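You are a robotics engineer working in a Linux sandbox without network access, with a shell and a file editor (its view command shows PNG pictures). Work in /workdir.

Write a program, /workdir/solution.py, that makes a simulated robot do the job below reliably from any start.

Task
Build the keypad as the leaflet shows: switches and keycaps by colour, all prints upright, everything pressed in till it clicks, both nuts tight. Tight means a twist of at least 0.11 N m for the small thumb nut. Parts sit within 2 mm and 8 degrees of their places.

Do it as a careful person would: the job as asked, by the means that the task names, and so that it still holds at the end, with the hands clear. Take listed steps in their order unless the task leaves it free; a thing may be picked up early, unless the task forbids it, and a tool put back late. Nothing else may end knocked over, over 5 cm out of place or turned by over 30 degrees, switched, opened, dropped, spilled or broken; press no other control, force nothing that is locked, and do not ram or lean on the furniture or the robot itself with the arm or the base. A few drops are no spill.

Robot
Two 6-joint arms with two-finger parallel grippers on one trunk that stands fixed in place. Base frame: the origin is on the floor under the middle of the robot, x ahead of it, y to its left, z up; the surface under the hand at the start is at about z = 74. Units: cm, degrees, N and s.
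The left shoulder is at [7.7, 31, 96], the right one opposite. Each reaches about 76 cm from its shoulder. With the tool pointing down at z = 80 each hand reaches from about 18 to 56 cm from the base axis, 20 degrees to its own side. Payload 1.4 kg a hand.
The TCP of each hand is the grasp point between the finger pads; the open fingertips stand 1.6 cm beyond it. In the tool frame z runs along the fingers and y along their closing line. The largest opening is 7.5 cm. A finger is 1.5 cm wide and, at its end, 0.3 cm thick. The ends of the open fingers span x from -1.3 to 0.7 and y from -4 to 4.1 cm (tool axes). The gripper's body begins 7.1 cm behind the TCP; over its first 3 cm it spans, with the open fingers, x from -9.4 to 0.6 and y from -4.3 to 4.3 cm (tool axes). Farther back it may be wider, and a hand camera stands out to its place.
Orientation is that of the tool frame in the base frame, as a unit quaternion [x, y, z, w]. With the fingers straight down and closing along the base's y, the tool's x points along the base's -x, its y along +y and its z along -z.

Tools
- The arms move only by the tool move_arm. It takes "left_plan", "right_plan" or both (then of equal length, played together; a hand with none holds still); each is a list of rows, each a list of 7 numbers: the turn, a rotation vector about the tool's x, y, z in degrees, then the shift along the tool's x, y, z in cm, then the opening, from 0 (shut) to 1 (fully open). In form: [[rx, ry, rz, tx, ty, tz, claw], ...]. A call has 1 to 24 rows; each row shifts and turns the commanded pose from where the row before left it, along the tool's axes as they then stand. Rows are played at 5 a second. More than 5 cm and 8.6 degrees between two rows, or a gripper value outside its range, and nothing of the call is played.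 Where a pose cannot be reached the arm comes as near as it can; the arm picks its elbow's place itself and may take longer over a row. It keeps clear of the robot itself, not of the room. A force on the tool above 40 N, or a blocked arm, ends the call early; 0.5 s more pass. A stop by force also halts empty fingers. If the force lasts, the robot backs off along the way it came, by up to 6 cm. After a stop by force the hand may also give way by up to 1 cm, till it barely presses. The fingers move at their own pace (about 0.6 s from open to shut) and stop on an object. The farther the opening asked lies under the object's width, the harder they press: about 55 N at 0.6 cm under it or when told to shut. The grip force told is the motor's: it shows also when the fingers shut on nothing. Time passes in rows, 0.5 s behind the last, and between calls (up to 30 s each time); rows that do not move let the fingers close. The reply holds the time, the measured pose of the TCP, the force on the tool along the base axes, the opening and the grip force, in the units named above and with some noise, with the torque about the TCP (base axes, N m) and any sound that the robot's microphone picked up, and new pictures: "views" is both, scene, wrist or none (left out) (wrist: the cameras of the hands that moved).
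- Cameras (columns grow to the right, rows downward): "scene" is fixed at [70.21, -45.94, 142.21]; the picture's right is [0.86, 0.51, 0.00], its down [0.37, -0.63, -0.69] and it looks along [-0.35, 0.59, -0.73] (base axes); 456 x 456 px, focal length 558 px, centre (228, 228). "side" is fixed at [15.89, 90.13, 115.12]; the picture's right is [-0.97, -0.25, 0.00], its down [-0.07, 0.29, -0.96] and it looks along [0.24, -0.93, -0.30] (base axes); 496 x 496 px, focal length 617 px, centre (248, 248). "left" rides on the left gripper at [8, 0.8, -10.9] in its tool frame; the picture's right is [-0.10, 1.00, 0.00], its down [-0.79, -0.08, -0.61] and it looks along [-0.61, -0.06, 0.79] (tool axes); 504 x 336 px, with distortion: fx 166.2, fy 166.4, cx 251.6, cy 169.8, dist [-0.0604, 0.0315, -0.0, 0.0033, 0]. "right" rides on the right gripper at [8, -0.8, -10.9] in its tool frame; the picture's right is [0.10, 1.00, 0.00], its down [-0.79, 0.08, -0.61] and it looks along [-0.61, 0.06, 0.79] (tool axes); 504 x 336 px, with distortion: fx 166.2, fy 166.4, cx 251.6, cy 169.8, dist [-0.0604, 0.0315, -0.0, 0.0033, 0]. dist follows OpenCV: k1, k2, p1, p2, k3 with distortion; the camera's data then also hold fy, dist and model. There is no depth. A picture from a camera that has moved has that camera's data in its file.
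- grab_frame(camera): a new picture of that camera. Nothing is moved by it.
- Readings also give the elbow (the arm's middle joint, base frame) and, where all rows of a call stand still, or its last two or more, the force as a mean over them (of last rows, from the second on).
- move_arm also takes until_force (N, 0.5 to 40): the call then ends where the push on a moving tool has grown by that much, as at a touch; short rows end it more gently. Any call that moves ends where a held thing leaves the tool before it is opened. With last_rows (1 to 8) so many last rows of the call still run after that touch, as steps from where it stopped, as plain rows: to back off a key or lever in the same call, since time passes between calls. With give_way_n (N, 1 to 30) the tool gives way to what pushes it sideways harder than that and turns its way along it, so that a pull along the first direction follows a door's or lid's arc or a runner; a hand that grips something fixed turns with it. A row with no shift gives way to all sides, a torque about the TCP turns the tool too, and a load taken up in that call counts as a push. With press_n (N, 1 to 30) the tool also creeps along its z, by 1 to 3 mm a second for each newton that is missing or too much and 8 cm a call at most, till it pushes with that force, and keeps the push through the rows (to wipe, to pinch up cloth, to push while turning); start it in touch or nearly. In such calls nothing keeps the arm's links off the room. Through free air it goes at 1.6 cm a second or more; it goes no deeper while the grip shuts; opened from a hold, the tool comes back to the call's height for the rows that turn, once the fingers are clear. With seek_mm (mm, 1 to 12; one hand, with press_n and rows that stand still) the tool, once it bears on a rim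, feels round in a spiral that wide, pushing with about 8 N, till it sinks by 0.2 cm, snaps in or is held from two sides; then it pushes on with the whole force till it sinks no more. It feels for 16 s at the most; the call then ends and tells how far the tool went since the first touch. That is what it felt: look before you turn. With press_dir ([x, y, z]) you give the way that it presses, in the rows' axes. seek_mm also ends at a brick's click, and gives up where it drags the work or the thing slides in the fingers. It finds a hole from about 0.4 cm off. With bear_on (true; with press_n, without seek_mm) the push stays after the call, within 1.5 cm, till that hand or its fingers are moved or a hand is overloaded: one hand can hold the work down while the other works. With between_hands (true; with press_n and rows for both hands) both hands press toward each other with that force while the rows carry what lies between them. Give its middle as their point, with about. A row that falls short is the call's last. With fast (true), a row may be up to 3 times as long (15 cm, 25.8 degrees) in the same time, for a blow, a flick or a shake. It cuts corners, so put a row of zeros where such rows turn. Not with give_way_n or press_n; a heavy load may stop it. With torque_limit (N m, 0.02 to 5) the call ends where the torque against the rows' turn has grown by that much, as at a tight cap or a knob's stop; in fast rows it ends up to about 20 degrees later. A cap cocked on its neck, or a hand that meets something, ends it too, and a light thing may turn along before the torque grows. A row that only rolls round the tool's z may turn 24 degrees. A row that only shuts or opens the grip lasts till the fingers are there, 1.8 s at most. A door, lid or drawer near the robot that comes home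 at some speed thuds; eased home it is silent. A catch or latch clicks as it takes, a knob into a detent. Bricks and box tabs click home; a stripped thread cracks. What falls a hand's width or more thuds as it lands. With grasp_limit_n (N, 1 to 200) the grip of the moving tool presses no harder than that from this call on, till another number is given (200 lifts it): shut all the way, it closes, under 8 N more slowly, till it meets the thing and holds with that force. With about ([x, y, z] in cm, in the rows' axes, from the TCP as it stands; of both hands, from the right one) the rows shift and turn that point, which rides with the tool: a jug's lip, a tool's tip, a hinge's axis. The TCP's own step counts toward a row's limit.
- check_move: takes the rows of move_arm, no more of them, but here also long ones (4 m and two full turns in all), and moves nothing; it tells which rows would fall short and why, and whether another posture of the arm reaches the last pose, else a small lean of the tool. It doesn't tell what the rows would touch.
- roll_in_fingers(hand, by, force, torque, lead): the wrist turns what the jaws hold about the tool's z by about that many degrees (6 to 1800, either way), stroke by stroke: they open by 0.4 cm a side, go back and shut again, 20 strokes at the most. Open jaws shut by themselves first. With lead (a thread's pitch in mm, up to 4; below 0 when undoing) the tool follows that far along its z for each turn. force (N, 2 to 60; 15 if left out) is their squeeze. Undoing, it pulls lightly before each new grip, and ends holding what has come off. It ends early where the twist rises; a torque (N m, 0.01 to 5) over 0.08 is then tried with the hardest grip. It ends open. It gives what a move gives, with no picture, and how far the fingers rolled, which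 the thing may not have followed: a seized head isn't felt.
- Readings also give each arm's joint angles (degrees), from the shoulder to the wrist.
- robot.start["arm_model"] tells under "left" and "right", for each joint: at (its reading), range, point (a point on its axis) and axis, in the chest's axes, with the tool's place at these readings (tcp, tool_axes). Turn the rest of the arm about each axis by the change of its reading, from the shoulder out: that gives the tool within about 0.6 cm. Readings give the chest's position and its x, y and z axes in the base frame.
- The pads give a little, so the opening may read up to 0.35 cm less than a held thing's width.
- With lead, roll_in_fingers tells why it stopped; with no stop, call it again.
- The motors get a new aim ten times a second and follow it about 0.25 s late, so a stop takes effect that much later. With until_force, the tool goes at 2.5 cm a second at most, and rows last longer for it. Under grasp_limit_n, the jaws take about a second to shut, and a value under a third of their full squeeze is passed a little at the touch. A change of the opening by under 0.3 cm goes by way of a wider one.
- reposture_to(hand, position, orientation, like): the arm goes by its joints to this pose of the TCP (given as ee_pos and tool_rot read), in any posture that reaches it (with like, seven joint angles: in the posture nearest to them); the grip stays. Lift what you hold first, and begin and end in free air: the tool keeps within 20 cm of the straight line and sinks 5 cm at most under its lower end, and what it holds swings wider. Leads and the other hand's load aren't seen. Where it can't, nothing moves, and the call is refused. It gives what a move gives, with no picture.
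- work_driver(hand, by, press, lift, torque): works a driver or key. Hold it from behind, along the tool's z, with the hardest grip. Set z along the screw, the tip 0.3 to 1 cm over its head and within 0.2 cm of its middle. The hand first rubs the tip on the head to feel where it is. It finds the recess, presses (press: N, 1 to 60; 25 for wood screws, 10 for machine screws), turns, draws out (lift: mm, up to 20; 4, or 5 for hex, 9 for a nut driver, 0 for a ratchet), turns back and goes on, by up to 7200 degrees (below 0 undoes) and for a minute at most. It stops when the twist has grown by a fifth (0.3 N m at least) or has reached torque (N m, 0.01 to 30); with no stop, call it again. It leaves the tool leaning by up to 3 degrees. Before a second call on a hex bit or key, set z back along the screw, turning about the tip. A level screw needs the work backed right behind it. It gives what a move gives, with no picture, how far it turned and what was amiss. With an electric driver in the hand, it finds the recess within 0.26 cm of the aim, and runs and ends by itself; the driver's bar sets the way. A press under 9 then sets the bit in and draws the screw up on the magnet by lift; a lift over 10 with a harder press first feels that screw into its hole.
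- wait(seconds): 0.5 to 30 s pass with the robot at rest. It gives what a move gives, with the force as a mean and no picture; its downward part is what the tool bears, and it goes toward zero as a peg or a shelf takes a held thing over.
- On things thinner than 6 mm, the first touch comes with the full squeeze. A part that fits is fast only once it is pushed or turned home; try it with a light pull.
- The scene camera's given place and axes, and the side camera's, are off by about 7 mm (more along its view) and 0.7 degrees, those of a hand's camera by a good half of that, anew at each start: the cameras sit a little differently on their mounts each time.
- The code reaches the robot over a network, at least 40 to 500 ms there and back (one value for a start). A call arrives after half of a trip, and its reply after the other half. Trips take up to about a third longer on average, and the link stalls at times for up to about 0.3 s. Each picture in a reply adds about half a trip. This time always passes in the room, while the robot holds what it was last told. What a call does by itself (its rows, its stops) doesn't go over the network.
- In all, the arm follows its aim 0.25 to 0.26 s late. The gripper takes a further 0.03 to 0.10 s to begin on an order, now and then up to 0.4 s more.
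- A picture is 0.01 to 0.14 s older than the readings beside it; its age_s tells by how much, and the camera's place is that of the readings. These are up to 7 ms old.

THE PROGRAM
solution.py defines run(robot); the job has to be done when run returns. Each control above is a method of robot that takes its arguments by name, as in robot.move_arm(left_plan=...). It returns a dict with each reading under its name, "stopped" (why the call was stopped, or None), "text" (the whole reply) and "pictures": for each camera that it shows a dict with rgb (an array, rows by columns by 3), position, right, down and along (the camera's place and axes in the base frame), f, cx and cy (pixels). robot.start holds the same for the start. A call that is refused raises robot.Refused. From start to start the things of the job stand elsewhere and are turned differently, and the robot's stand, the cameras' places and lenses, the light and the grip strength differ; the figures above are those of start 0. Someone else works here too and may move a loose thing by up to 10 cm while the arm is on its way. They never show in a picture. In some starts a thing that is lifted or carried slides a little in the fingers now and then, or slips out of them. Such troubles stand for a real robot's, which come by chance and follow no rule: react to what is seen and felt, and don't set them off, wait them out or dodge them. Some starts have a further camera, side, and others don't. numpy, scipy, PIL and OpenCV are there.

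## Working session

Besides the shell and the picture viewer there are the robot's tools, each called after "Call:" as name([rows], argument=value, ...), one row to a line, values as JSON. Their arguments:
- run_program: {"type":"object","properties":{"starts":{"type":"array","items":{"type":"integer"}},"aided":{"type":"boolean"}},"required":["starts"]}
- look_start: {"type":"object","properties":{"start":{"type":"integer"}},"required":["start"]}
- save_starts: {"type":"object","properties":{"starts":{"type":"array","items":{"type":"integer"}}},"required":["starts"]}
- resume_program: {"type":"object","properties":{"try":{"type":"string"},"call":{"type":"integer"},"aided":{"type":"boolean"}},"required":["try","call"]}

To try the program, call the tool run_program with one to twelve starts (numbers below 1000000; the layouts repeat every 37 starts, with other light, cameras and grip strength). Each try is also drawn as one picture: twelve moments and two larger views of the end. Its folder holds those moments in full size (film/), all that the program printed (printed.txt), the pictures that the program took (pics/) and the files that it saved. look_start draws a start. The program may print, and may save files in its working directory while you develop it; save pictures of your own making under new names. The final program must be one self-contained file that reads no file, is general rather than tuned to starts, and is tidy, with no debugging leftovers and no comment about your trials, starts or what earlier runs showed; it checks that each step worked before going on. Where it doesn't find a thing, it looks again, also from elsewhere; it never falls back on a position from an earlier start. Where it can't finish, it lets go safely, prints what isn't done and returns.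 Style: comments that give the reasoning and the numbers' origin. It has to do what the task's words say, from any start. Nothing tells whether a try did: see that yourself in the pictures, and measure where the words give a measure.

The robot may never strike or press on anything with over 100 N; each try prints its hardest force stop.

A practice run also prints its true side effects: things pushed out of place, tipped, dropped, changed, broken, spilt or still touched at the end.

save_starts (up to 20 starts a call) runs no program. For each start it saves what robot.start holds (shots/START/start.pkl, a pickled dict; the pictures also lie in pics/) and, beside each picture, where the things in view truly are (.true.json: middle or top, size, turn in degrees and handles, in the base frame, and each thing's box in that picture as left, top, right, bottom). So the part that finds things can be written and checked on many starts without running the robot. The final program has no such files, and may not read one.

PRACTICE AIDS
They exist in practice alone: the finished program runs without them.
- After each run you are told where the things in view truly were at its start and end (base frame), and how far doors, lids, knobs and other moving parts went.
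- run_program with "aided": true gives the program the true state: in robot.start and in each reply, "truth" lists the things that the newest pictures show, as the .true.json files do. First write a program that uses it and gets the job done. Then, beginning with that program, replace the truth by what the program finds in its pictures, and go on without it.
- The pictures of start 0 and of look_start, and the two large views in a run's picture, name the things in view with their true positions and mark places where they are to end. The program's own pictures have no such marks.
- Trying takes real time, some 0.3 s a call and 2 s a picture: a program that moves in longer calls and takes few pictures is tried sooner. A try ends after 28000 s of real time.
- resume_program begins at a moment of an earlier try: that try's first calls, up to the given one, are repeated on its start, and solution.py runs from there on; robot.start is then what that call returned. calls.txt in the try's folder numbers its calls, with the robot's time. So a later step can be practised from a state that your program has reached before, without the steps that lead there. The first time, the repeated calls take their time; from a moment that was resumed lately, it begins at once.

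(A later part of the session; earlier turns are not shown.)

```bash
cd /workdir; sed -n 1,420p src/i_job.py
```

```text
# ---------------------------------------------------------------- the job

# The leaflet's steps: what goes where.
STEPS = [('board', 'green', (0, 0)), ('plate', 'white', (0, 0)), *[('nut', 'brass', place) for place in STUDS],
         ('display', 'navy', WINDOWS['display']), ('controller', 'purple', WINDOWS['controller']),
         *[(kind, colour, place) for kind in ('switch', 'cap') for colour, place in zip(KEY_COLOURS, KEYS)],
         *[('knob', 'black', place) for place in SHAFTS]]


SINK = 0.1              # cm by which the soft arm reads too low under the push of a tap


class Hold:
    """A part in a hand. `pose` is the part's, print upright, in tool axes."""

    def __init__(self, grasp, thing, pose):
        self.grasp, self.arm, self.thing, self.pose = grasp, grasp.arm, thing, pose
        self.spec = SPECS[thing.kind]

    @property
    def firm(self):
        return -0.45 < self.arm.opening - self.grasp.width < 0.2    # the pads give by up to 0.35 cm

    @property
    def corners(self):
        return self.pose(self.thing.shape.corners())

    def fit(self, shot):
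        """The part's pose in a picture. The pads fix all but its place between them and its turn about
        their closing line; a wide fit is believed only if it explains clearly more. A small part's
        size tells too little of its distance, so its height in the jaws is left to be felt."""
        shot = copy.copy(shot)
        shot.pose = self.arm.mount
        if self.thing.kind not in LONG_PARTS:
            near, wide = [0.02, 0.015, 0.03, 0.3, 0.05, 0.03], [0.04, 0.12, 0.05, 0.4, 0.06, 0.03]
        else:
            near = [0.02, 0.04, 0.03, 0.3, 0.05, 0.12]
            wide = [0.15, 0.15, 0.1, 0.4, 0.3, 0.4] if self.grasp.rough else [0.04, 0.12, 0.05, 0.4, 0.06, 0.3]
        best, pads = Fit([shot], self.thing.shape, self.pose, near, 4.5), Pose([0, 0, TIP - 0.3])
        first = best  #D
        for swing in (0, -10, 10, -20, 20, -30, 30):
            if not swing or best.share < 0.55:
                fit = Fit([shot], self.thing.shape, pads * Pose(R=about_y(swing)) * pads.inv() * self.pose, wide, 9)
                if fit.count > 1.2 * best.count + 5:
                    best = fit
        d = best.pose.minus(self.pose); say('  in hand', 'WIDE' if best is not first else '', float(first.share), float(best.share), best.count, np.degrees(d[:3]), d[3:])  #D
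        return best


class Hole:
    """What is known of where a hole truly is, as odds for its offset from where the pictures put it."""

    OFFSETS = np.moveaxis(np.mgrid[-0.45:0.46:0.025, -0.45:0.46:0.025], 0, -1)

    def __init__(self, play):
        far = np.linalg.norm(self.OFFSETS, axis=2)
        self.play, self.odds = play, np.exp(-0.5 * (far / 0.08) ** 2) + 0.05 * np.exp(-0.5 * (far / 0.2) ** 2)

    def missed(self, offset):
        self.odds *= 1 - 0.8 * np.exp(-(np.linalg.norm(self.OFFSETS - offset[:2], axis=2) / self.play) ** 4)

    def found(self, offset):
        self.odds = np.exp(-0.5 * (np.linalg.norm(self.OFFSETS - offset[:2], axis=2) / 0.1) ** 2)

    @property
    def best(self):
        """Where to aim, as taps scatter by 0.07 cm."""
        odds = ndimage.gaussian_filter(self.odds, 0.07 / 0.025)
        return np.r_[self.OFFSETS[np.unravel_index(np.argmax(odds), odds.shape)], 0]


class Tapper:
    """Taps a held part on the rim of its hole. Only the shoulder's joint lifts and drops it: the others
    stay put by their friction, so the taps land within a millimetre of each other."""

    def __init__(self, hold, goal):
        """goal: the tool's pose with the part over the hole, at the rim's height."""
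        self.hold, self.arm, self.goal, self.target = hold, hold.arm, goal, None
        self.arm.move(goal.raised(0.7), pace=1)
        self.command = self.arm.reach(goal)
        self.drop = np.eye(6)[1] / -self.arm.chain.forward(self.command)[1][5, 1]     # degrees for 1 cm down

    def tap(self, aim):
        """Tap at an offset from the goal. Returns the offset at which the tool has landed."""
        arm, target = self.arm, self.goal.moved(aim)
        # 0.5 cm up and 0.6 cm down, each with the joint's friction on top.
        up, down = -0.5 * self.drop - 0.7 * np.eye(6)[1], 0.6 * self.drop + 0.8 * np.eye(6)[1]
        lifted = self.command + up
        if self.target and norm((target.p - self.target.p)[:2]) < 0.3:
            miss = 0.4 * self.target.minus(arm.tool) + target.minus(self.target)
            self.command = self.command + arm.correction(miss * [1, 1, 1, 1, 1, 0])
        else:
            for gain in (0.9, 0.6):     # a long step is measured in the air
                arm.play([self.command + up] * 2)
                miss = target.minus(arm.tool)
                if norm(miss[3:5]) > 2:
                    raise Trouble(f'something holds the {self.hold.thing.name} back')
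                self.command = self.command + gain * arm.correction(miss)
        self.target = target
        if not arm.play([lifted, *np.linspace(self.command + up, self.command + down, 4)]) or not self.hold.firm:
            raise Trouble(f'the {self.hold.thing.name} has slipped')
        return arm.tool.p - self.goal.p

    def follow_ray(self, height):
        """A part that touches too high or too low lies elsewhere on the camera's line of sight."""
        ray = self.goal.R @ (self.hold.pose.p - self.arm.mount.p)
        shift = ray / ray[2] * height
        self.goal, self.hold.pose = self.goal.moved(shift), self.hold.pose.moved(-shift @ self.goal.R)
        self.command = self.command - height * self.drop


# A part with a catch, once it is on the keypad: its seat, and the grasp that put it there.
Seated = namedtuple('Seated', 'thing seat grasp')


class Job(Bench):

    def __init__(self, robot):
        super().__init__(robot)
        self.hold, self.todo, self.seated = None, list(STEPS), []

    @property
    def loose(self):
        """How many of the parts on the keypad are not held by their catch."""
        return len(self.seated) - self.ear.snaps + self.ear.pops

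    def build(self):
        self.survey()
        for kind, colour, place in STEPS:
            if skip(self, kind, colour): continue  #D
            self.attempt(kind, colour, place)
            self.todo.pop(0)

    def attempt(self, kind, colour, place):
        try:
            self.install(kind, colour, Pose([*place, SPECS[kind].seat]))
            if kind == 'nut' and not skip(self, 'screw', colour):
                self.screw(place)
        except (Trouble, NotFound) as trouble:
            say('GAVE UP', kind, colour, trouble)
            print('GAVE UP', kind, colour)
            if kind in LONG_PARTS: raise

    def install(self, kind, colour, seat):
        """Bring one part to its seat on the keypad, trying anew after whatever goes wrong."""
        for _ in range(8):
            try:
                self.find('base', None, self.pad.pose.p)
                target = self.pad.pose * seat
                thing = self.find(kind, colour, target.p)
                say('PART', thing.name, ps(thing.pose), 'votes', thing.votes, clock(self))  #D
                grasp, pose, final = Planner(self, thing).plan(target)
                turned_seat = self.pad.pose.inv() * pose
                self.pick(thing, grasp)
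                if final:
                    return self.insert(turned_seat)
                self.set_down(pose)
            except Trouble as trouble:
                say('  TROUBLE', trouble, clock(self))  #D
                reason = trouble
                self.recover()
        raise Trouble(f'the {colour} {kind} would not go in: {reason}')

    def recover(self):
        """Get the hand into free air, and put back on the table what it still holds."""
        arm, hold = self.busy, self.hold
        if arm and arm.tool.p[2] < CRUISE - 3:
            arm.shift([0, 0, 2.5], pace=1)
        if hold and arm.opening > 0.3:
            spot = Planner(self, hold.thing).spot(hold.grasp)
            with suppress(Trouble):
                self.set_down(spot or hold.thing.upright)
        if self.hold:
            self.wanted.append((hold.thing.kind, hold.thing.colour))
            self.clues[:0] = [arm.tool.p, hold.thing.pose.p]
            self.hold = None

    def lower(self, arm, goal):
        """Bring the fingers down to a pose. Friction holds the joints back, so the miss is taken out step by
        step. It would take a centimetre of command to turn them round, so from too low they come anew."""
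        offset = np.zeros(6)
        for k in range(5):
            start = arm.chain.forward(arm.reach(goal))[0].nudged(offset)
            arm.follow(between(arm.aim, start.raised(1.5), 2) + [start.raised(0.6)])
            for gain in (0.8, 0.7, 0.7, 0.7, 0.7):
                miss = goal.minus(arm.tool)
                if gain < 0.8 and miss[5] > -0.08 - 0.02 * k:
                    break
                arm.shift(miss * [1, 1, 1, 1, 1, gain], pace=1)
            miss = goal.minus(arm.tool)
            say('  lowered', k, np.degrees(miss[:3]), miss[3:])  #D
            if miss[5] < -0.5:
                raise Trouble('a finger stands on something')
            if miss[5] < 0.1 + 0.03 * k and norm(miss[3:5]) < 0.22 + 0.04 * k:
                return
            offset += (arm.aim.minus(start) + 0.5 * miss) * [1, 1, 1, 1, 1, 0] + np.eye(6)[5] * max(0, miss[5])
        raise Trouble('the fingers do not come to their place')

    def pick(self, thing, grasp):
        arm, planned = grasp.arm, thing.upright
        thing.failures.append(grasp.key)
        self.travel(arm, grasp.at(planned).raised(HOVER), grasp.opening)
        shot, shown = self.look(arm, thing)
        if not (grasp.blind(planned) or self.confirm(thing, shot, shown)):
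            raise Trouble(f'the {thing.name} is not where it was')
        if norm(thing.upright.minus(planned)[:3]) > 0.5:
            thing.failures.pop()
            raise Trouble(f'the print of the {thing.name} points another way')
        goal = grasp.at(thing.upright)
        on_table = goal(hand_points(grasp.opening))[:, 2].min() < TABLE + 0.1
        self.lower(arm, goal.raised(0.3 * on_table))
        if on_table:
            arm.press(goal.p[2], 3)
        # The jaws centre the part and line it up with their pads.
        seen, usual = arm.tool.inv() * thing.upright, grasp.tool.inv()
        hold = Hold(grasp, thing, Pose([seen.p[0], usual.p[1], seen.p[2]], usual.R))
        arm.grip(0, grasp_limit_n=200)
        say('  grip', arm.opening, 'table' if on_table else '', 'off', seen.p - usual.p, 'F', arm.force)  #D
        if not hold.firm:
            arm.grip(grasp.opening)
            thing.sure = False
            raise Trouble(f'the jaws did not close on the {thing.name} as they should')
        self.hold = hold
        self.world.drop(thing)
        self.wanted.remove((thing.kind, thing.colour))
        arm.move(goal.raised(HOVER), pace=1.5)
        if grasp.blind(planned):
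            self.travel(arm, goal.moved([9, 0, 5]), load=hold.corners)
        self.check_hold(self.look(arm, load=self.load)[0])
        if thing.kind in LONG_PARTS:
            self.covered.append(thing.pose.p)   # it may have lain on other parts
        thing.failures.pop()

    @property
    def load(self):
        """The held part, as something that hides others."""
        return self.hold.thing.shape.hiding().at(self.hold.arm.tool * self.hold.pose)

    def check_hold(self, shot):
        """Measure the held part in a picture that has the bare table behind it."""
        hold = self.hold
        fit = hold.fit(shot) if hold.firm else None
        shown = fit and fit.share > 0.42
        if shown:
            hold.pose = fit.pose
        if not shown or np.degrees(norm(hold.pose.minus(hold.grasp.tool.inv())[:3])) > 12:
            raise Trouble(f'the {hold.thing.name} has slipped')

    def carry(self, pose):
        """Take the held part to a pose."""
        self.travel(self.hold.arm, pose * self.hold.pose.inv(), load=self.hold.corners)
        if not self.hold.firm:
            raise Trouble(f'the {self.hold.thing.name} has slipped')

    def let_go(self):
        arm = self.hold.arm
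        linger(self, arm, 'pressed')  #D
        arm.ease()
        linger(self, arm, 'eased')  #D
        arm.grip(self.hold.grasp.width + 0.9)
        linger(self, arm, 'opened')  #D
        arm.rise(HOVER)
        self.hold = None

    def put_back(self, thing, pose):
        """List a part among those that lie about again."""
        thing.pose, thing.votes, thing.failures = pose, np.roll(thing.votes, -np.argmax(thing.votes)), []
        self.wanted.append((thing.kind, thing.colour))
        self.world.add(thing)

    def set_down(self, pose):
        hold, arm = self.hold, self.hold.arm
        goal = pose * hold.pose.inv()
        if not arm.solve(goal.raised(HOVER))[0]:
            goal = hold.grasp.at(pose)      # the table will turn a part that hangs askew back
        self.travel(arm, goal.raised(HOVER), load=hold.corners)
        arm.move(goal.raised(0.5), pace=1.5)
        arm.press(goal.p[2], 2.5)
        left = arm.tool * hold.pose
        say('  set down', ps(left), clock(self))  #D
        self.let_go()
        self.put_back(hold.thing, standing(*left.p[:2], left.yaw, pose.p[2]))

    def insert(self, seat):
        """Put the held part into its seat, which is given in the keypad's axes."""
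        hold, arm, spec = self.hold, self.hold.arm, self.hold.spec
        long, hole = hold.thing.kind in LONG_PARTS, Hole(spec.play)
        rim = seat.raised(spec.rim - spec.seat)
        aside, rounds = long, 0
        while rounds < 3:
            if aside:
                self.carry(self.beside(rim, long))
                self.check_hold(self.look_at_pad())
            self.carry(self.pad.pose * rim.raised(1.2))
            if not long:
                shot = self.look_at_pad()
                if not aside and norm(hold.fit(shot).pose.p - hold.pose.p) > 0.15:
                    aside = True
                    continue
            if self.feel(rim, hole):
                return self.finish(seat)
            arm.rise(2)
            aside, rounds = True, rounds + 1
        raise Trouble(f'the {hold.thing.name} finds no hole')

    def beside(self, pose, whole):
        """A pose for the held part beside the keypad, where it hides none of it and has the bare table
        behind it. With `whole`, the camera is to have both ends of the keypad in its picture."""
        arm, tool = self.hold.arm, pose * self.hold.pose.inv()
        across = 7.5 * np.sign(self.pad.pose.inv()(arm.shoulder)[1]) - pose.p[1]
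        tools = [arm.leant(self.pad.pose * tool.moved([along * np.sign(tool.R[0, 0]), across, 2.5])) for along in (0, 2, 4, 6)]
        ends = self.pad.pose(np.array([(-8.9, 0, 2), (8.9, 0, 2)]))
        best = tools[0]
        for further in tools[1:] if whole else ():
            seen = (best * arm.mount).inv()(ends)
            if min(seen[:, 1] / seen[:, 2]) > -0.9 or not (arm.solve(further)[0] and self.allows(arm, further)):
                break
            best = further
        return best * self.hold.pose

    def look_at_pad(self):
        shot, shown = self.look(self.hold.arm, self.pad, self.load)
        say('  pad', ps(self.pad.pose), shot.long.get('base'), 'slip', np.degrees(shot.slip[:3]), shot.slip[3:], clock(self))  #D
        if not shown:
            self.world.drop(self.pad)
            self.clues.insert(0, self.pad.pose.p)
            raise Trouble('the keypad is not where it was')
        return shot

    def feel(self, rim, hole):
        """Tap the held part about till it goes in. rim: its pose on the hole's rim, in the keypad's axes."""
        hold, kind, snaps = self.hold, self.hold.thing.kind, self.ear.snaps
        long, step = kind in LONG_PARTS, 0.11 if kind == 'cap' else 0.15        # a cap sinks by 0.19 cm only
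        # The fit of a held long part is 0.1 cm off along the line of sight, as measured against the studs.
        tapper = Tapper(hold, self.pad.pose * rim * hold.pose.inv() * Pose([0.1 * long, 0, 0]))
        # A first tap is meant to miss, and tells the rim's height. If it lands low it may have hit all the
        # same, and a second one follows. A cap goes to the side where it has no neighbour yet.
        misses = list(np.array([(0, -0.35, 0), (0.35, 0, 0)])[::-1 if kind == 'cap' else 1] @ self.pad.pose.R.T)
        level, landings = -0.45, []
        for _ in range(14):
            landed = tapper.tap(misses[0] if misses else hole.best)
            say('   ref' if misses else '   tap', 'aim', (tapper.target.p - tapper.goal.p)[:2], 'at', landed, 'F', float(hold.arm.force[2]), heard(hold.arm))  #D
            TAPS.append((hold.thing.name, hold.arm.name, tapper.goal.p, tapper.goal.R, hold.arm.tool.minus(tapper.goal), self.pad.pose.R, bool(misses) and not landings, hold.pose.p, hold.arm.mount.p))  #D
            if landed[2] < level - step and self.press_in(tapper.goal.p[2] + level, snaps):
                TAPS.append('in')  #D
                return True
            if not misses:
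                hole.missed(landed)
                continue
            landings.append(landed)
            misses = misses[1:] if landed[2] < -SINK - step else []
            if not misses:
                low, level = min(landings, key=lambda p: p[2]), max(p[2] for p in landings)
                if low[2] < level - step:
                    hole.found(low)
                elif long:
                    level = min(level, 0.3)
                else:
                    height = np.clip(level + SINK, -0.4, 0.4)
                    tapper.follow_ray(height)
                    level -= height
        return False

    def press_in(self, rim, snaps):
        """Press lightly. The part is in if it clicks, or if the tool gets most of the way down from the rim."""
        arm, depth = self.hold.arm, self.hold.spec.rim - self.hold.spec.seat
        arm.press(max(rim - depth, arm.tool.p[2] - 1), 6)
        say('   press sunk', float(rim - arm.tool.p[2]), 'of', depth, 'F', arm.force, heard(arm))  #D
        return self.ear.snaps > snaps or rim - arm.tool.p[2] > 0.6 * depth

    def finish(self, seat):
        """Let go of a part that is in, see that it is home, and make it one with the keypad."""
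        thing, arm, grasp = self.hold.thing, self.hold.arm, self.hold.grasp
        d = (arm.tool * self.hold.pose).minus(self.pad.pose * seat); say('  IN', thing.name, arm.name, 'residual', d[3:] @ arm.tool.R, d[3:] @ self.pad.pose.R, clock(self))  #D
        felt = self.pad.pose.inv()((arm.tool * self.hold.pose).p)
        self.let_go()
        shape = thing.shape.at(seat)
        if thing.kind in LONG_PARTS:
            self.check_level(arm, thing, seat)
            self.pad.colour = thing.colour
            self.pad.shape = shape + (self.pad.shape if thing.kind == 'board' else self.pad.shape.hiding())
        else:
            self.pad.shape += shape.hiding()
            if thing.kind != 'nut':
                self.seated.append(Seated(thing, seat, grasp))
                if self.loose:
                    self.poke(self.seated[-1], felt - seat.p)
        after(self, arm, thing, seat)  #D

    def poke(self, part, offset=None):
        """Press on a part with the shut fingertips till it clicks. Out of the jaws it finds its own middle.
        offset: where the hand has just felt the part, from its seat."""
        arm, snaps = part.grasp.arm, self.ear.snaps

        def on_top():
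            pose = self.pad.pose * part.seat.moved(np.zeros(3) if offset is None else offset * [1, 1, 0])
            R, top = part.grasp.at(pose).R, pose([0, 0, part.thing.shape.corners()[:, 2].max()])
            return Pose(top - R @ [0.15 - np.clip(1.5 * R[2, 0], -0.35, 0.35), 0, TIP], R)      # by the tip's lower end
        if offset is None:
            self.travel(arm, arm.leant(on_top().raised(HOVER)))
            self.look(arm, self.pad)
        goal = on_top()
        arm.grip(0)
        self.lower(arm, goal.raised(0.6))
        for force in (8, 14, 20):
            arm.press(goal.p[2], force)
            say('   poke', force, part.thing.name, goal.minus(arm.tool)[3:], 'F', arm.force, heard(arm), clock(self))  #D
            if self.ear.snaps > snaps:
                break
        linger(self, arm, 'pressed')  #D
        arm.ease()
        linger(self, arm, 'eased')  #D
        arm.rise(HOVER)

    def check_level(self, arm, thing, seat):
        """Board and plate make no click, so a picture has to show that they are down on both studs.
        On a stud's tip they would be 1.3 cm higher there."""
        pose = self.pad.pose * seat
```

```bash
cd /workdir; sed -n 420,560p src/i_job.py; cat exp/dev.py exp/dbg.py
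```

```text
        pose = self.pad.pose * seat
        shot = self.look(arm, load=thing.shape.hiding().at(pose))[0]
        fits = [Fit([shot], thing.shape, pose * Pose([0, 0, 0.65 * abs(ends)], about_y(5 * ends)), [0.05, 0.1, 0.05, 0.4, 0.4, 0.5], 6)
                for ends in (0, -1, 1)]
        fit = max(fits, key=lambda fit: fit.count * (1.2 if fit is fits[0] else 1))
        studs = np.c_[STUDS, [0, 0]]
        off = fit.pose(studs) - pose(studs)
        say('  level', [f.count for f in fits], float(fit.share), off.ravel())  #D
        if fit.share < 0.3 or np.linalg.norm(off, axis=1).max() > 0.7:
            self.put_back(thing, fit.pose)
            raise Trouble(f'the {thing.name} does not lie flat on its studs')

    def stroke(self, nut):
        """The longest row of grasps, clockwise, through which one hand can turn a nut."""
        planner, rows = Planner(self, Thing('nut', nut, 'brass')), []
        planner.others = []
        for arm, lean in product(self.arms, (0, 8, 16, 24, 32)):
            ahead = round(arm.bearing(nut.p) - nut.yaw)
            grasps = [Grasp(arm, planner.spec.handle, ahead + heading, lean) for heading in range(120, -121, -8)]
            for fine, row in groupby(grasps, lambda grasp: planner.strain(grasp, nut) < 3.5):
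                rows += [list(row)] if fine else []
        for row in sorted(rows, key=lambda row: -len(row) / (1 + row[0].lean / 25)):
            for part in (row, row[len(row) // 3:], row[:-len(row) // 3]):
                tools = [grasp.at(nut) for grasp in (part[0], part[len(part) // 2], part[-1])]
                if len(part) > 4 and self.allows(part[0].arm, tools[0].raised(HOVER), *tools):
                    return part
        raise Trouble('no hand can turn the nut')

    def screw(self, place, turned=0):
        """Run a nut down its stud, stroke by stroke, and tighten it. turned: the degrees that it is down already."""
        seat = Pose([*place, 2.65])     # halfway down; the fingers keep this height throughout
        for _ in range(8):
            grasps = self.stroke(self.pad.pose * seat)
            arm, opening = grasps[0].arm, grasps[0].opening
            say('SCREW', arm.name, grasps[0].lean, len(grasps) * 8, clock(self))  #D
            self.travel(arm, grasps[0].at(self.pad.pose * seat).raised(HOVER), opening)
            self.look(arm, self.pad)
            # In motion the joints' friction no longer bears the arm, and it sags by 0.3 cm.
            nut, offset = self.pad.pose * seat, np.array([0, 0, 0.3])
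            path = [arm.reach(grasp.at(nut)) for grasp in grasps]
            free = [arm.chain.forward(joints)[0] for joints in path]
            pressing = [arm.chain.forward(joints + arm.lead(joints, 3))[0] for joints in path]
            self.lower(arm, grasps[0].at(nut))
            while turned < 4000:
                # The thread has 6 turns. For the first 5 a light grip, which slips at 0.12 N m, allows speed.
                gently = turned > 1800
                arm.grip(0, grasp_limit_n=200 if gently else 20)
                if abs(arm.opening - 1.5) > 0.3:
                    raise Trouble('the nut is not on its stud')
                poses = [pose.moved(offset) for pose in pressing]
                if gently:
                    poses = [half for a, b in zip(poses, poses[1:]) for half in (a.nudged(b.minus(a) / 2), b)]
                    if not arm.follow(poses, torque_limit=0.2):
                        break
                elif not arm.follow(poses, fast=True):
                    break
                turned += 8 * (len(grasps) - 1)
                miss = grasps[-1].at(nut).minus(arm.tool); say('   turned', turned, 'w', arm.opening, miss[3:], float(np.degrees(miss[2])), 'T', arm.reply[arm.name + '_torque'], heard(arm), clock(self))  #D
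                arm.claw = opening / FULL_OPENING
                arm.follow([free[-1].moved(offset)] * 2)
                arm.follow([pose.moved(offset) for pose in free[::-2] + free[:1]], fast=True)
                miss = grasps[0].at(nut).p - arm.tool.p
                say('   back', miss, 'offset', offset)  #D
                if norm(miss[:2]) > 0.45:
                    break       # a finger has brushed the shaft next to the nut: look again
                offset = np.clip(offset + 0.6 * miss, -0.6, 0.6)
                if abs(miss[2]) > 0.25:
                    arm.follow([free[0].moved(offset)])
            say('  stopped', turned, arm.reply['stopped'], 'T', arm.reply[arm.name + '_torque'], heard(arm), clock(self))  #D
            tight = 'torque' in str(arm.reply['stopped']) and self.twist(arm, nut, opening)
            arm.grip(opening)
            arm.rise(HOVER)
            after(self, arm, None, seat)  #D
            if tight:
                return
        raise Trouble('the nut does not get tight')

    def slacken(self, place):
        """Turn a nut back by a quarter turn, which frees the plate under it."""
        seat = Pose([*place, 2.65])
        grasps = self.stroke(self.pad.pose * seat)
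        arm, grasps = grasps[0].arm, grasps[max(0, len(grasps) // 2 - 6):][:12][::-1]
        self.travel(arm, grasps[0].at(self.pad.pose * seat).raised(HOVER), grasps[0].opening)
        self.look(arm, self.pad)
        path = [arm.reach(grasp.at(self.pad.pose * seat)) for grasp in grasps]
        self.lower(arm, grasps[0].at(self.pad.pose * seat))
        arm.grip(0, grasp_limit_n=200)
        arm.play([joints + arm.lead(joints, 5) for joints in path])
        arm.ease()
        arm.grip(grasps[0].opening)
        arm.rise(HOVER)
        after(self, arm, None, seat)  #D

    def twist(self, arm, nut, opening):
        """Take a new grip and twist slowly: a tight nut stops the wrist again at once."""
        start, axis = arm.aim, Pose(arm.aim(arm.tool.inv()(nut.p)))
        back = 16 if wrap(np.degrees(np.arctan2(-start.R[0, 1], start.R[1, 1])) - arm.bearing(start.p)) < 0 else 0
        turns = [axis * Pose(R=about_z(angle)) * axis.inv() * start for angle in range(back, back - 21, -2)]
        arm.grip(opening)
        arm.follow(turns[:1])
        arm.grip(0)
        arm.follow(turns, torque_limit=0.2)
        say('  twist', arm.reply['stopped'], 'T', arm.reply[arm.name + '_torque'], 'at', float(np.degrees(arm.read.minus(start)[2])), heard(arm))  #D
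        return 'torque' in str(arm.reply['stopped'])


def run(robot):
    robot = Counted(robot)  #D
    job = Job(robot)
    try:
        job.build()
    except (Trouble, NotFound) as trouble:
        print(f'Not finished: {trouble}. Still to do:', ', '.join(f'{colour} {kind}' for kind, colour, _ in job.todo))
    except TimeUp:  #D
        say('TIME UP'); print('TIME UP'); return  #D
    except Exception as error:  #D
        import traceback; say('CRASH', traceback.format_exc()); print('CRASH', repr(error)[:100])  #D
    finally:  #D
        dump(job)  #D
    if job.busy:
        job.park(job.busy)
LIMIT=3000
class TimeUp(BaseException): pass
def linger(job,arm,tag): pass
class Counted:
    def __init__(s,r): s.r=r; s.n=0; s.start=r.start; s.Refused=r.Refused; s.truth=r.start.get('truth'); s.time=0
    def __getattr__(s,k):
        f=getattr(s.r,k)
        def g(**kw):
            if time.time()-T0>LIMIT: raise TimeUp()
            rep=f(**kw); s.n+=1; s.time=rep.get('time_s',s.time)
            if rep.get('truth'): s.truth=rep['truth']
            x=[l for l in rep['text'].split('\n') if not l.startswith(('left_','right_','time','chest','truth','stops so'))and l and l not in('taken','every row is in reach') and 'joints allow' not in l]
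            if x: open('texts.txt','a').write(f"{s.n} {s.time} {k} {x}"[:600]+'\n')
            if rep.get('stopped') or k!='check_move' and 'out of reach' in rep['text']: say('  !!',s.n,x)
            return rep
        return g
SHOTS=[]; TAPS=[]; T0=time.time(); START=int(os.getcwd().split('start')[-1]) if 'start' in os.getcwd() else 0
def clock(job): r=job.arms[0].robot; return f'[n {r.n} t {r.time:.0f} real {time.time()-T0:.0f} cpu {time.process_time():.0f} loose {job.loose}]'
def heard(arm): return ' '.join(l for l in arm.reply['text'].split('\n') if 'heard' in l)
def P2(P): return (P.p.copy(),P.R.copy())
def keep(job,shot,fits):
    a=shot.arm; h=getattr(job,'hold',None)
    SHOTS.append(dict(n=a.robot.n,arm=a.name,png=cv2.imencode('.png',shot.rgb.astype(np.uint8))[1],pose=P2(shot.pose),mount=P2(a.mount),read=P2(shot.read),joints=shot.joints,slip=shot.slip,errors=a.errors.copy(),table=a.table_colour,
        opening=shot.opening,focal=shot.focal,centre=shot.centre,lens=shot.lens,things=[(t.kind,t.colour,*P2(t.pose),t.votes.copy(),[round(f.share,2) for s,u,f in fits if u is t and s is shot]) for t in job.world.things],
        hold=h and (h.thing.kind,h.thing.colour,*P2(h.pose)),placed=list(PLACED),truth=a.robot.truth))
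    if len(SHOTS)%10==0: dump(job)
PLACED=[]
def dump(job):
    pickle.dump(dict(shots=SHOTS,taps=TAPS,bound=job.terrain.bound,model={k:job.arms[0].robot.start[k] for k in('arm_model','chest position','chest axes')}),open('dev.pkl','wb'))
def after(job,arm,thing,seat):
    if thing: PLACED.append((thing.kind,thing.colour,*P2(seat)))
    if not arm.robot.truth: return
    job.look(arm,job.pad); T=arm.robot.truth; B=[t for t in T if t['name']=='keypad base']
    if B:
        B=standing(*B[0]['centre'][:2],B[0]['yaw']); rel=[(t['name'],B.inv()(t['centre'])[:2].round(1).tolist(),round(t['foot_top_z'][0]-74,2),round(wrap(t['yaw']-B.yaw)),t['tilt']) for t in T[1:] if norm(B.inv()(t['centre'])[:2]-seat.p[:2])<1 and (thing is None and 'nut' in t['name'] or thing and kind_of(t['name'])==thing.kind)]
        say('  TRUTH',rel,'base',B.p[:2],round(B.yaw))
SKIP=lambda kind,colour:False
def skip(job,kind,colour): return SKIP(kind,colour)
import pickle,time,os
np.set_printoptions(precision=2, suppress=True, linewidth=170)
def kind_of(name):
    for k,w in(('base','base'),('board','board'),('plate','plate'),('nut','nut'),('knob','knob'),('display','display'),('controller','controller'),('switch','key switch'),('cap','keycap')):
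        if w in name: return k
def draw(shot,items,sc=2,crop=None):
    im=cv2.resize(shot.rgb[:,:,::-1].astype(np.uint8),None,fx=sc,fy=sc,interpolation=cv2.INTER_CUBIC)
    for sh,pose,*col in items:
        s=sh.seen_from(pose.inv()(shot.pose.p)); u=shot.project(pose(s[:,:3]))
        for a in u[shot.clear(u)]: cv2.circle(im,tuple(np.round((a+0.5)*sc-0.5).astype(int)),0 if sc<4 else 1,col[0] if col else(255,0,255),-1)
    return im if crop is None else im[crop[1]*sc:crop[3]*sc,crop[0]*sc:crop[2]*sc]
def truth_things(T):
    return [Thing(kind_of(t['name']),standing(*t['centre'][:2],t['yaw'],t['foot_top_z'][0]),t['name'].split()[0] if 'key' in t['name'].split()[1][:3] else None) for t in T if kind_of(t['name'])]
def say(*a):
    open('log.txt','a').write(' '.join(f'{x:.2f}' if isinstance(x,float) else str(x) for x in a)+'\n')
def ps(P): return f'[{P.p[0]:.2f} {P.p[1]:.2f} {P.p[2]:.2f} yaw {P.yaw:.1f} tilt {P.tilt:.1f}]'
```

```bash
cd /workdir; cat src/e_arm.py; cat exp/x1.py
```

```text
# ---------------------------------------------------------------- the arms

DOWN = np.diag([-1.0, 1.0, -1.0])       # fingers straight down, closing along y
FULL_OPENING = 7.5
# Where the hand cameras ride on the tool by design (place in cm, turn in degrees).
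MOUNTS = {'left': ((8.01, 0.775, -10.835), (-28.47, -31.36, 91.76)),
          'right': ((8.01, -0.777, -10.84), (-30.59, -27.71, 81.10))}
MOUNT_SPREAD = np.r_[np.full(3, 0.005), np.full(3, 0.3)]
# The robot keeps a ball round each gripper and one round its camera (middle in tool axes, radius)
# off the front top edge (x, z) of its own body. Fitted to the answers of check_move.
BALLS = [((-4.3, 0, -5.8), 9.7), ((8.3, 0, -12.1), 4.9)]
BODY = np.array([13.9, 83.0])
# The body as the hand cameras see it: a slab that overhangs the table's near edge.
SLAB_FRONT = 17.3
SLAB = box(0, 0, 81.5, 85.2, 2 * SLAB_FRONT, 100, 'none')


def body_room(read):
    return min(norm(np.maximum(read(middle)[::2] - BODY, 0)) - radius for middle, radius in BALLS)


class Ear:
    """Counts the catches by their sound: one snaps as it takes, and pops as it lets go again."""

    def __init__(self):
        self.snaps = self.pops = 0

    def note(self, reply):
        sounds = ' '.join(re.findall('heard:.*', reply['text']))
        self.snaps += sounds.count('snap')
        self.pops += sounds.count('pop')


class Chain:
    """The six joints of an arm, from the robot's own model."""

    JOINTS = [0, 1, 3, 4, 5, 6]         # the model's third joint is a dummy

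    def __init__(self, model, chest):
        self.zero = np.array(model['at'])[self.JOINTS]
        self.low, self.high = np.array(model['range'])[self.JOINTS].T
        self.points = chest(np.array(model['point'])[self.JOINTS])
        self.axes = unit(np.array(model['axis'])[self.JOINTS]) @ chest.R.T
        self.tool = chest * Pose(model['tcp'], Rotation.from_matrix(np.array(model['tool_axes']).T).as_matrix())

    def forward(self, joints):
        """The tool's pose, and how it is nudged by one degree of each joint."""
        R, p, axes, points = np.eye(3), np.zeros(3), [], []
        for axis, point, angle in zip(self.axes, self.points, np.radians(joints - self.zero)):
            axes.append(R @ axis)
            points.append(R @ point + p)
            R = R @ turn(axis * angle)
            p = points[-1] - R @ point
        tool = Pose(p, R) * self.tool
        return tool, np.radians(np.c_[axes, np.cross(axes, tool.p - points)].T)

    def inverse(self, pose, joints):
        """Joint angles for a pose, by damped least squares, and by how much they miss it (cm)."""
        weight = np.array([20, 20, 20, 1, 1, 1])
        for _ in range(30):
            tool, J = self.forward(joints)
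            miss, J = pose.minus(tool) * weight, J * weight[:, None]
            if norm(miss) < 0.002:
                break
            step = np.linalg.solve(J.T @ J + 3e-4 * np.eye(6), J.T @ miss)
            joints = np.clip(joints + step * min(1, 25 / abs(step).max()), self.low, self.high)
        return joints, norm(miss)


class Arm:
    """One arm. Its methods speak of the tool's true pose; `errors` links that to the readings.

    errors: per joint an offset, a part that grows with the angle and a part that grows with
    the weight's lever (degrees); then a shift of the shoulder and a nudge of the camera."""

    SPREAD = np.r_[np.full(6, 3.0), np.full(12, 1.0), np.full(3, 0.3)]
    STIFFNESS = np.array([80, 80, 80, 10, 10, 10.0])       # N m per radian, from the force readings
    MIDDLE = np.array([0, 35, 85, 55, 90, 0.0])      # a usual working posture

    def __init__(self, robot, name, ear):
        start = robot.start
        self.robot, self.name, self.side = robot, name, 1 if name == 'left' else -1
        self.chain = Chain(start['arm_model'][name], Pose(start['chest position'], np.array(start['chest axes']).T))
        self.shoulder = self.chain.points[0]
        self.design = Pose(MOUNTS[name][0], turn(np.radians(MOUNTS[name][1])))
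        self.errors, self.ear = np.zeros(27), ear
        self.note(start)
        self.aim, self.claw, self.astray = self.read, min(1.0, self.opening / FULL_OPENING), True
        self.slip = np.zeros(6)         # what the errors left unexplained in the newest picture

    def note(self, reply):
        self.reply = reply
        self.read = Pose(reply[self.name + '_ee_pos'], Rotation.from_quat(reply[self.name + '_tool_rot']).as_matrix())
        self.joints = np.array(reply[self.name + '_joint angles'])[Chain.JOINTS]
        self.joints = self.chain.inverse(self.read, self.joints)[0]     # the pose is read more finely
        self.opening = reply[self.name + '_grip_width']
        self.force = np.array(reply[self.name + '_wrist_force'])  #D
        self.ear.note(reply)

    @property
    def mount(self):
        return self.design.nudged(self.errors[21:])

    @property
    def tool(self):
        return self.corrected(self.read, self.joints)[0].nudged(self.slip)

    def corrected(self, read, joints):
        """The true pose for a reading, and how it is nudged by each of the errors but the camera's."""
        told, J = self.chain.forward(joints)
        parts = np.c_[np.eye(6), np.diag((joints - self.MIDDLE) / 60), np.diag(np.degrees(J[5]) / 30)]
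        true, J = self.chain.forward(joints + parts @ self.errors[:18])
        return (true * told.inv() * read).moved(self.errors[18:21]), np.c_[J @ parts, np.eye(6)[:, 3:]]

    def bearing(self, point):
        return float(np.degrees(np.arctan2(*(point - self.shoulder)[1::-1])))

    def solve(self, pose):
        """The reading and the joint angles at which the tool truly has this pose (None: out of reach)."""
        bearing = self.bearing(pose.p)
        roll = wrap(np.degrees(np.arctan2(-pose.R[0, 1], pose.R[1, 1])) - bearing)
        joints = self.MIDDLE + self.side * np.array([-bearing, 0, 0, 0, 0, np.clip(roll, -110, 110)])
        read = pose = pose.nudged(-self.slip)
        for _ in range(3):
            joints, miss = self.chain.inverse(read, joints)
            if miss > 3:
                break
            read = read * self.corrected(read, joints)[0].inv() * pose
        return (read, joints) if miss < 0.02 else (None, None)

    def leant(self, pose):
        """The pose with the fingers leaning away from the shoulder as far as it takes to reach it."""
        outward = about_z(self.bearing(pose.p))
        for lean in range(0, 65, 8):
            leaning = Pose(pose.p, outward @ about_y(-lean) @ outward.T @ pose.R)
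            if self.solve(leaning)[0]:
                return leaning
        return pose

    def rows_through(self, poses, scale=1.0):
        """Rows from the commanded pose through some others, and where they end. The robot rounds
        rows to hundredths, so each row also makes up for the rounding of the one before."""
        aim, rows = self.aim, []
        for pose in poses:
            start, step = aim, pose.minus(aim)
            n = int(max(1, np.ceil(max(norm(step[3:]) / 4.9, np.degrees(norm(step[:3])) / 8.4) / scale)))
            for k in range(1, n + 1):
                d = aim.inv() * start.nudged(step * k / n)
                row = np.round([*np.degrees(turn_vector(d.R)), *d.p, self.claw], 2)
                aim = aim * Pose(row[3:6], turn(np.radians(row[:3])))
                rows.append(row.tolist())
        return rows, aim

    def follow(self, poses, rest=0, **options):
        """Command a row of poses (as they are to be read), then stand still for some rows.
        Tells whether all was played; if not, the robot has set the commanded pose anew."""
        rows, self.aim = self.rows_through(poses, 3 if options.get('fast') else 1)
        rows += [[0] * 6 + [self.claw]] * rest
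        for k in range(0, len(rows), 24):
            self.note(self.robot.move_arm(**{self.name + '_plan': rows[k:k + 24]}, views='none', **options))
            if self.reply['stopped'] or 'out of reach' in self.reply['text']:
                self.aim, self.astray = self.read, True
                return False
        return True

    def play(self, path, rest=0, **options):
        """Command a row of joint angles."""
        return self.follow([self.chain.forward(joints)[0] for joints in path], rest, **options)

    @property
    def command(self):
        return self.chain.inverse(self.aim, self.joints)[0]

    def glide(self, joints, rows, rest=0, **options):
        return self.play(np.linspace(self.command, joints, rows + 1)[1:], rest, **options)

    def lead(self, joints, force):
        """How far the command has to lead each joint for the tool to push straight down with a force."""
        return np.degrees(-force * np.degrees(self.chain.forward(joints)[1][5]) / 100 / self.STIFFNESS)

    def reach(self, pose):
        """The joint angles for a true pose."""
        joints = self.solve(pose)[1]
        if joints is None:
            raise Trouble(f'the {self.name} hand cannot reach {pose.p.round(1)}')
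        return joints

    def allows(self, *poses):
        """Would the robot let the arm go through these poses? It keeps clear of its own body."""
        stations = [self.command, *map(self.reach, poses)]
        path = [joints for a, b in zip(stations, stations[1:]) for joints in np.linspace(a, b, 5)[1:]]
        rows = self.rows_through([self.chain.forward(joints)[0] for joints in path], 20)[0]
        reply = self.robot.check_move(**{self.name + '_plan': rows})
        self.ear.note(reply)
        return 'fall short' not in reply['text']

    def rebase(self):
        """Rows are steps from the commanded pose, which no reading tells. A move by the joints sets it."""
        if self.astray:
            self.note(self.robot.reposture_to(hand=self.name, position=self.aim.p.tolist(),
                                              orientation=Rotation.from_matrix(self.aim.R).as_quat().tolist(),
                                              like=self.reply[self.name + '_joint angles']))
            self.astray = False

    def move(self, pose, pace=4.5):
        """Go straight to a near pose, `pace` cm a row at most."""
        return self.follow(between(self.aim, self.chain.forward(self.reach(pose))[0], pace))

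    def shift(self, step, pace=4.5):
        """Nudge the commanded pose by a shift, or by a turn and a shift (room axes)."""
        return self.follow(between(self.aim, self.aim.nudged(np.r_[np.zeros(6 - len(step)), step]), pace))

    def press(self, height, force):
        """Go straight down to a height, and push with a force if something holds the tool there."""
        joints = self.reach(Pose([*self.tool.p[:2], height], self.tool.R))
        self.glide(joints + self.lead(joints, force), 3, 1)

    def correction(self, miss):
        """The joints' turns that take out a sideways miss. The elbow and the shoulder, which have the most
        friction, are left alone; the shoulder makes up the height as it comes down."""
        weight, turns = np.array([4, 4, 8, 1, 1, 1]), np.zeros(6)
        J = self.chain.forward(self.joints)[1][:, [0, 1, 3, 4, 5]] * weight[:, None]
        turns[[0, 3, 4, 5]] = np.linalg.lstsq(J, miss * weight, rcond=None)[0][[0, 2, 3, 4]]
        return turns

    def ease(self):
        """Take most of the push off, lest the hand spring aside. A little stays: a catch holds little pull."""
        self.glide(self.joints + self.lead(self.joints, 1.5), 3)

    def rise(self, height):
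        """Go straight up from where the tool is. The shoulder's friction is taken up first, as the other
        joints would run ahead of it and draw the fingers inward by 0.4 cm."""
        start, slack = self.tool, -0.9 * np.eye(6)[1]
        self.play([self.reach(self.leant(start.raised(z))) + slack for z in np.linspace(0, height, 4)])

    def grip(self, opening, **options):
        self.claw = min(1.0, opening / FULL_OPENING)
        self.follow([], 2, **options)

    def shoot(self):
        self.note(self.robot.move_arm(**{self.name + '_plan': [[0] * 6 + [self.claw]]}, views='wrist'))
        return Shot(self.reply['pictures'][self.name], self)

    def find_mount(self, shots):
        """Fit the open fingers' outline: that tells how the camera truly sits on the tool.
        In the mean of several pictures the fingers stay sharp and the background evens out."""
        shot = copy.copy(shots[0])
        shot.rgb = np.mean([s.rgb for s in shots], 0)
        ends = np.array([(a, b) for side in (-1, 1) for outline in [finger(FINGER, shot.opening, side)[::-side]]
                         for a, b in zip(outline, outline[1:])])
        edges = np.array([s[:6] for a, b in ends for s in edge_samples(a, b, UP, UP, False)])[::2]
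        nudge, prior = np.zeros(6), np.diag(MOUNT_SPREAD ** -2)
        for reach in (10, 7, 5, 4, 3, 2, 2, 1.5, 1.5):
            def seen(step, points=edges[:, :3]):
                return shot.pixels(self.design.nudged(nudge + step).inv()(points))
            pixels = seen(0)
            normals = unit((seen(0, edges[:, :3] + 0.01 * edges[:, 3:]) - pixels)[:, ::-1] * [1, -1])
            offset, strength = shot.edges_near(pixels, normals, reach, rising=True)
            J = np.stack([np.sum((seen(1e-4 * e) - pixels) * normals, 1) * 1e4 for e in np.eye(6)], 1)
            weight = (strength > 20) / (1 + (offset / (0.3 * reach)) ** 2) / Fit.EDGE_SD ** 2
            info = (J.T * weight) @ J + prior
            nudge = nudge + np.linalg.solve(info, (J.T * weight) @ offset - prior @ nudge)
        self.errors[21:], self.mount_covariance = nudge, np.linalg.inv(info)
        return float(np.mean((strength > 20) & (abs(offset) < 0.6)))
LIMIT=3100
def linger(job,arm,tag):
    if job.hold and job.hold.thing.kind in('board','plate','nut') or not job.verbose: return
    a=heard(arm); p=arm.tool.p; arm.follow([],12 if job.verbose>1 else 0) if job.verbose>1 else None
    say('     ..',tag,'F',arm.force,'at',job.pad.pose.inv()(arm.tool.p),'in the step:',a,'| waiting:',heard(arm) if job.verbose>1 else '')
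def test(job,name,f):
    say('TEST',name,clock(job))
    try: f()
    except (Trouble,NotFound) as e:
        say('  test failed',e); job.recover()
def put(job,kind,colour,place): job.attempt(kind,colour,place)
def truth_of(job,arm,words):
    job.look(arm,job.pad); T=arm.robot.truth; B=[t for t in T if t['name']=='keypad base'][0]; B=standing(*B['centre'][:2],B['yaw'])
    say('  TRUE',[(t['name'],B.inv()(t['centre'])[:2].round(1).tolist(),round(t['foot_top_z'][0]-74,2),round(wrap(t['yaw']-B.yaw)),t['tilt']) for t in T if words in t['name']],'base',B.p[:2],round(B.yaw))
def side_push(job,part):
    arm=part.grasp.arm; pose=job.pad.pose*part.seat; tool=part.grasp.at(pose); way=job.pad.pose.R[:,1]
    job.travel(arm,tool.raised(2.5).moved(-1.7*way)); arm.grip(0); job.look(arm,job.pad)
    tool=part.grasp.at(job.pad.pose*part.seat).raised(0.35).moved(-1.7*way); job.lower(arm,tool); pops=job.ear.pops
    for k in range(16):
        arm.shift(0.3*way,pace=1); say('   push',k,'moved',float((arm.tool.p-tool.p)@way),'lag',float((arm.aim.p-arm.read.p)@way),'F',float(arm.force@way),heard(arm))
        if job.ear.pops>pops or (arm.tool.p-tool.p)@way>1.3: break
    arm.glide(arm.joints,2); arm.shift(-0.8*way,pace=1); arm.rise(2.5); truth_of(job,arm,part.thing.colour+' key')
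def pull(job,part):
    arm=part.grasp.arm; job.travel(arm,part.grasp.at(job.pad.pose*part.seat).raised(2.5),2.7); job.look(arm,job.pad)
    tool=part.grasp.at(job.pad.pose*part.seat).raised(0.15); job.lower(arm,tool); arm.grip(0,grasp_limit_n=200); say('   gripped',arm.opening,heard(arm)); q=arm.joints.copy(); pops=job.ear.pops; z=arm.tool.p[2]
    for f in range(2,22,2):
        arm.glide(q+arm.lead(q,-f),1,1); say('   pull',f,'rose',float(arm.tool.p[2]-z),'F',arm.force,heard(arm))
        if arm.tool.p[2]-z>0.35: break
    truth_of(job,arm,part.thing.colour+' key'); snaps=job.ear.snaps
    for f in(3,8,14,22,30):
        arm.glide(q+arm.lead(q,f),3,1); say('   push back',f,'rose',float(arm.tool.p[2]-z),'F',arm.force,heard(arm))
        if job.ear.snaps>snaps: break
    arm.ease(); arm.grip(2.7); arm.rise(2.5); truth_of(job,arm,part.thing.colour+' key')
    if job.ear.snaps==snaps: job.poke(part)
press_in=Job.press_in
def press_cap(self,rim,snaps):
    if self.hold.thing.kind!='cap': return press_in(self,rim,snaps)
    if START%2==0: return rim-self.hold.arm.tool.p[2]>0.12
    ok=press_in(self,rim,snaps)
    if ok and self.ear.snaps==snaps:
        self.hold.arm.press(rim-0.3,13); say('   press 13',self.hold.arm.force,heard(self.hold.arm))
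    return ok
Job.press_in=press_cap
def build(job):
    job.verbose=0; job.survey()
    for s in STEPS[:4]: put(job,*s)
    job.verbose=2
    for s in STEPS[4:6]: put(job,*s)
    job.verbose=1
    def mend():
        for part in job.seated[::-1]:
            if job.loose: job.poke(part)
    test(job,'mend',mend)
    if job.loose:
        def rework():
            for place in STUDS: job.slacken(place)
            say('  slack',clock(job)); mend(); say('  mended',clock(job))
            for place in STUDS: job.screw(place,2000); say('  tight',clock(job))
            mend()
        test(job,'rework',rework)
    say('MODULES',clock(job)); job.ear.snaps+=job.loose
    for s in STEPS[6:9]: put(job,*s)
    for s in STEPS[12:15]:
        put(job,*s)
    say('KEYS',clock(job))
    caps={p.thing.colour:p for p in job.seated if p.thing.kind=='cap'}
    if 'yellow' in caps:
        pops=job.ear.pops; test(job,'side push',lambda:side_push(job,caps['yellow']))
        if job.ear.pops>pops: test(job,'poke',lambda:job.poke(caps['yellow']))
    if 'blue' in caps: test(job,'pull',lambda:pull(job,caps['blue']))
    say('END',clock(job))
Job.build=build
```

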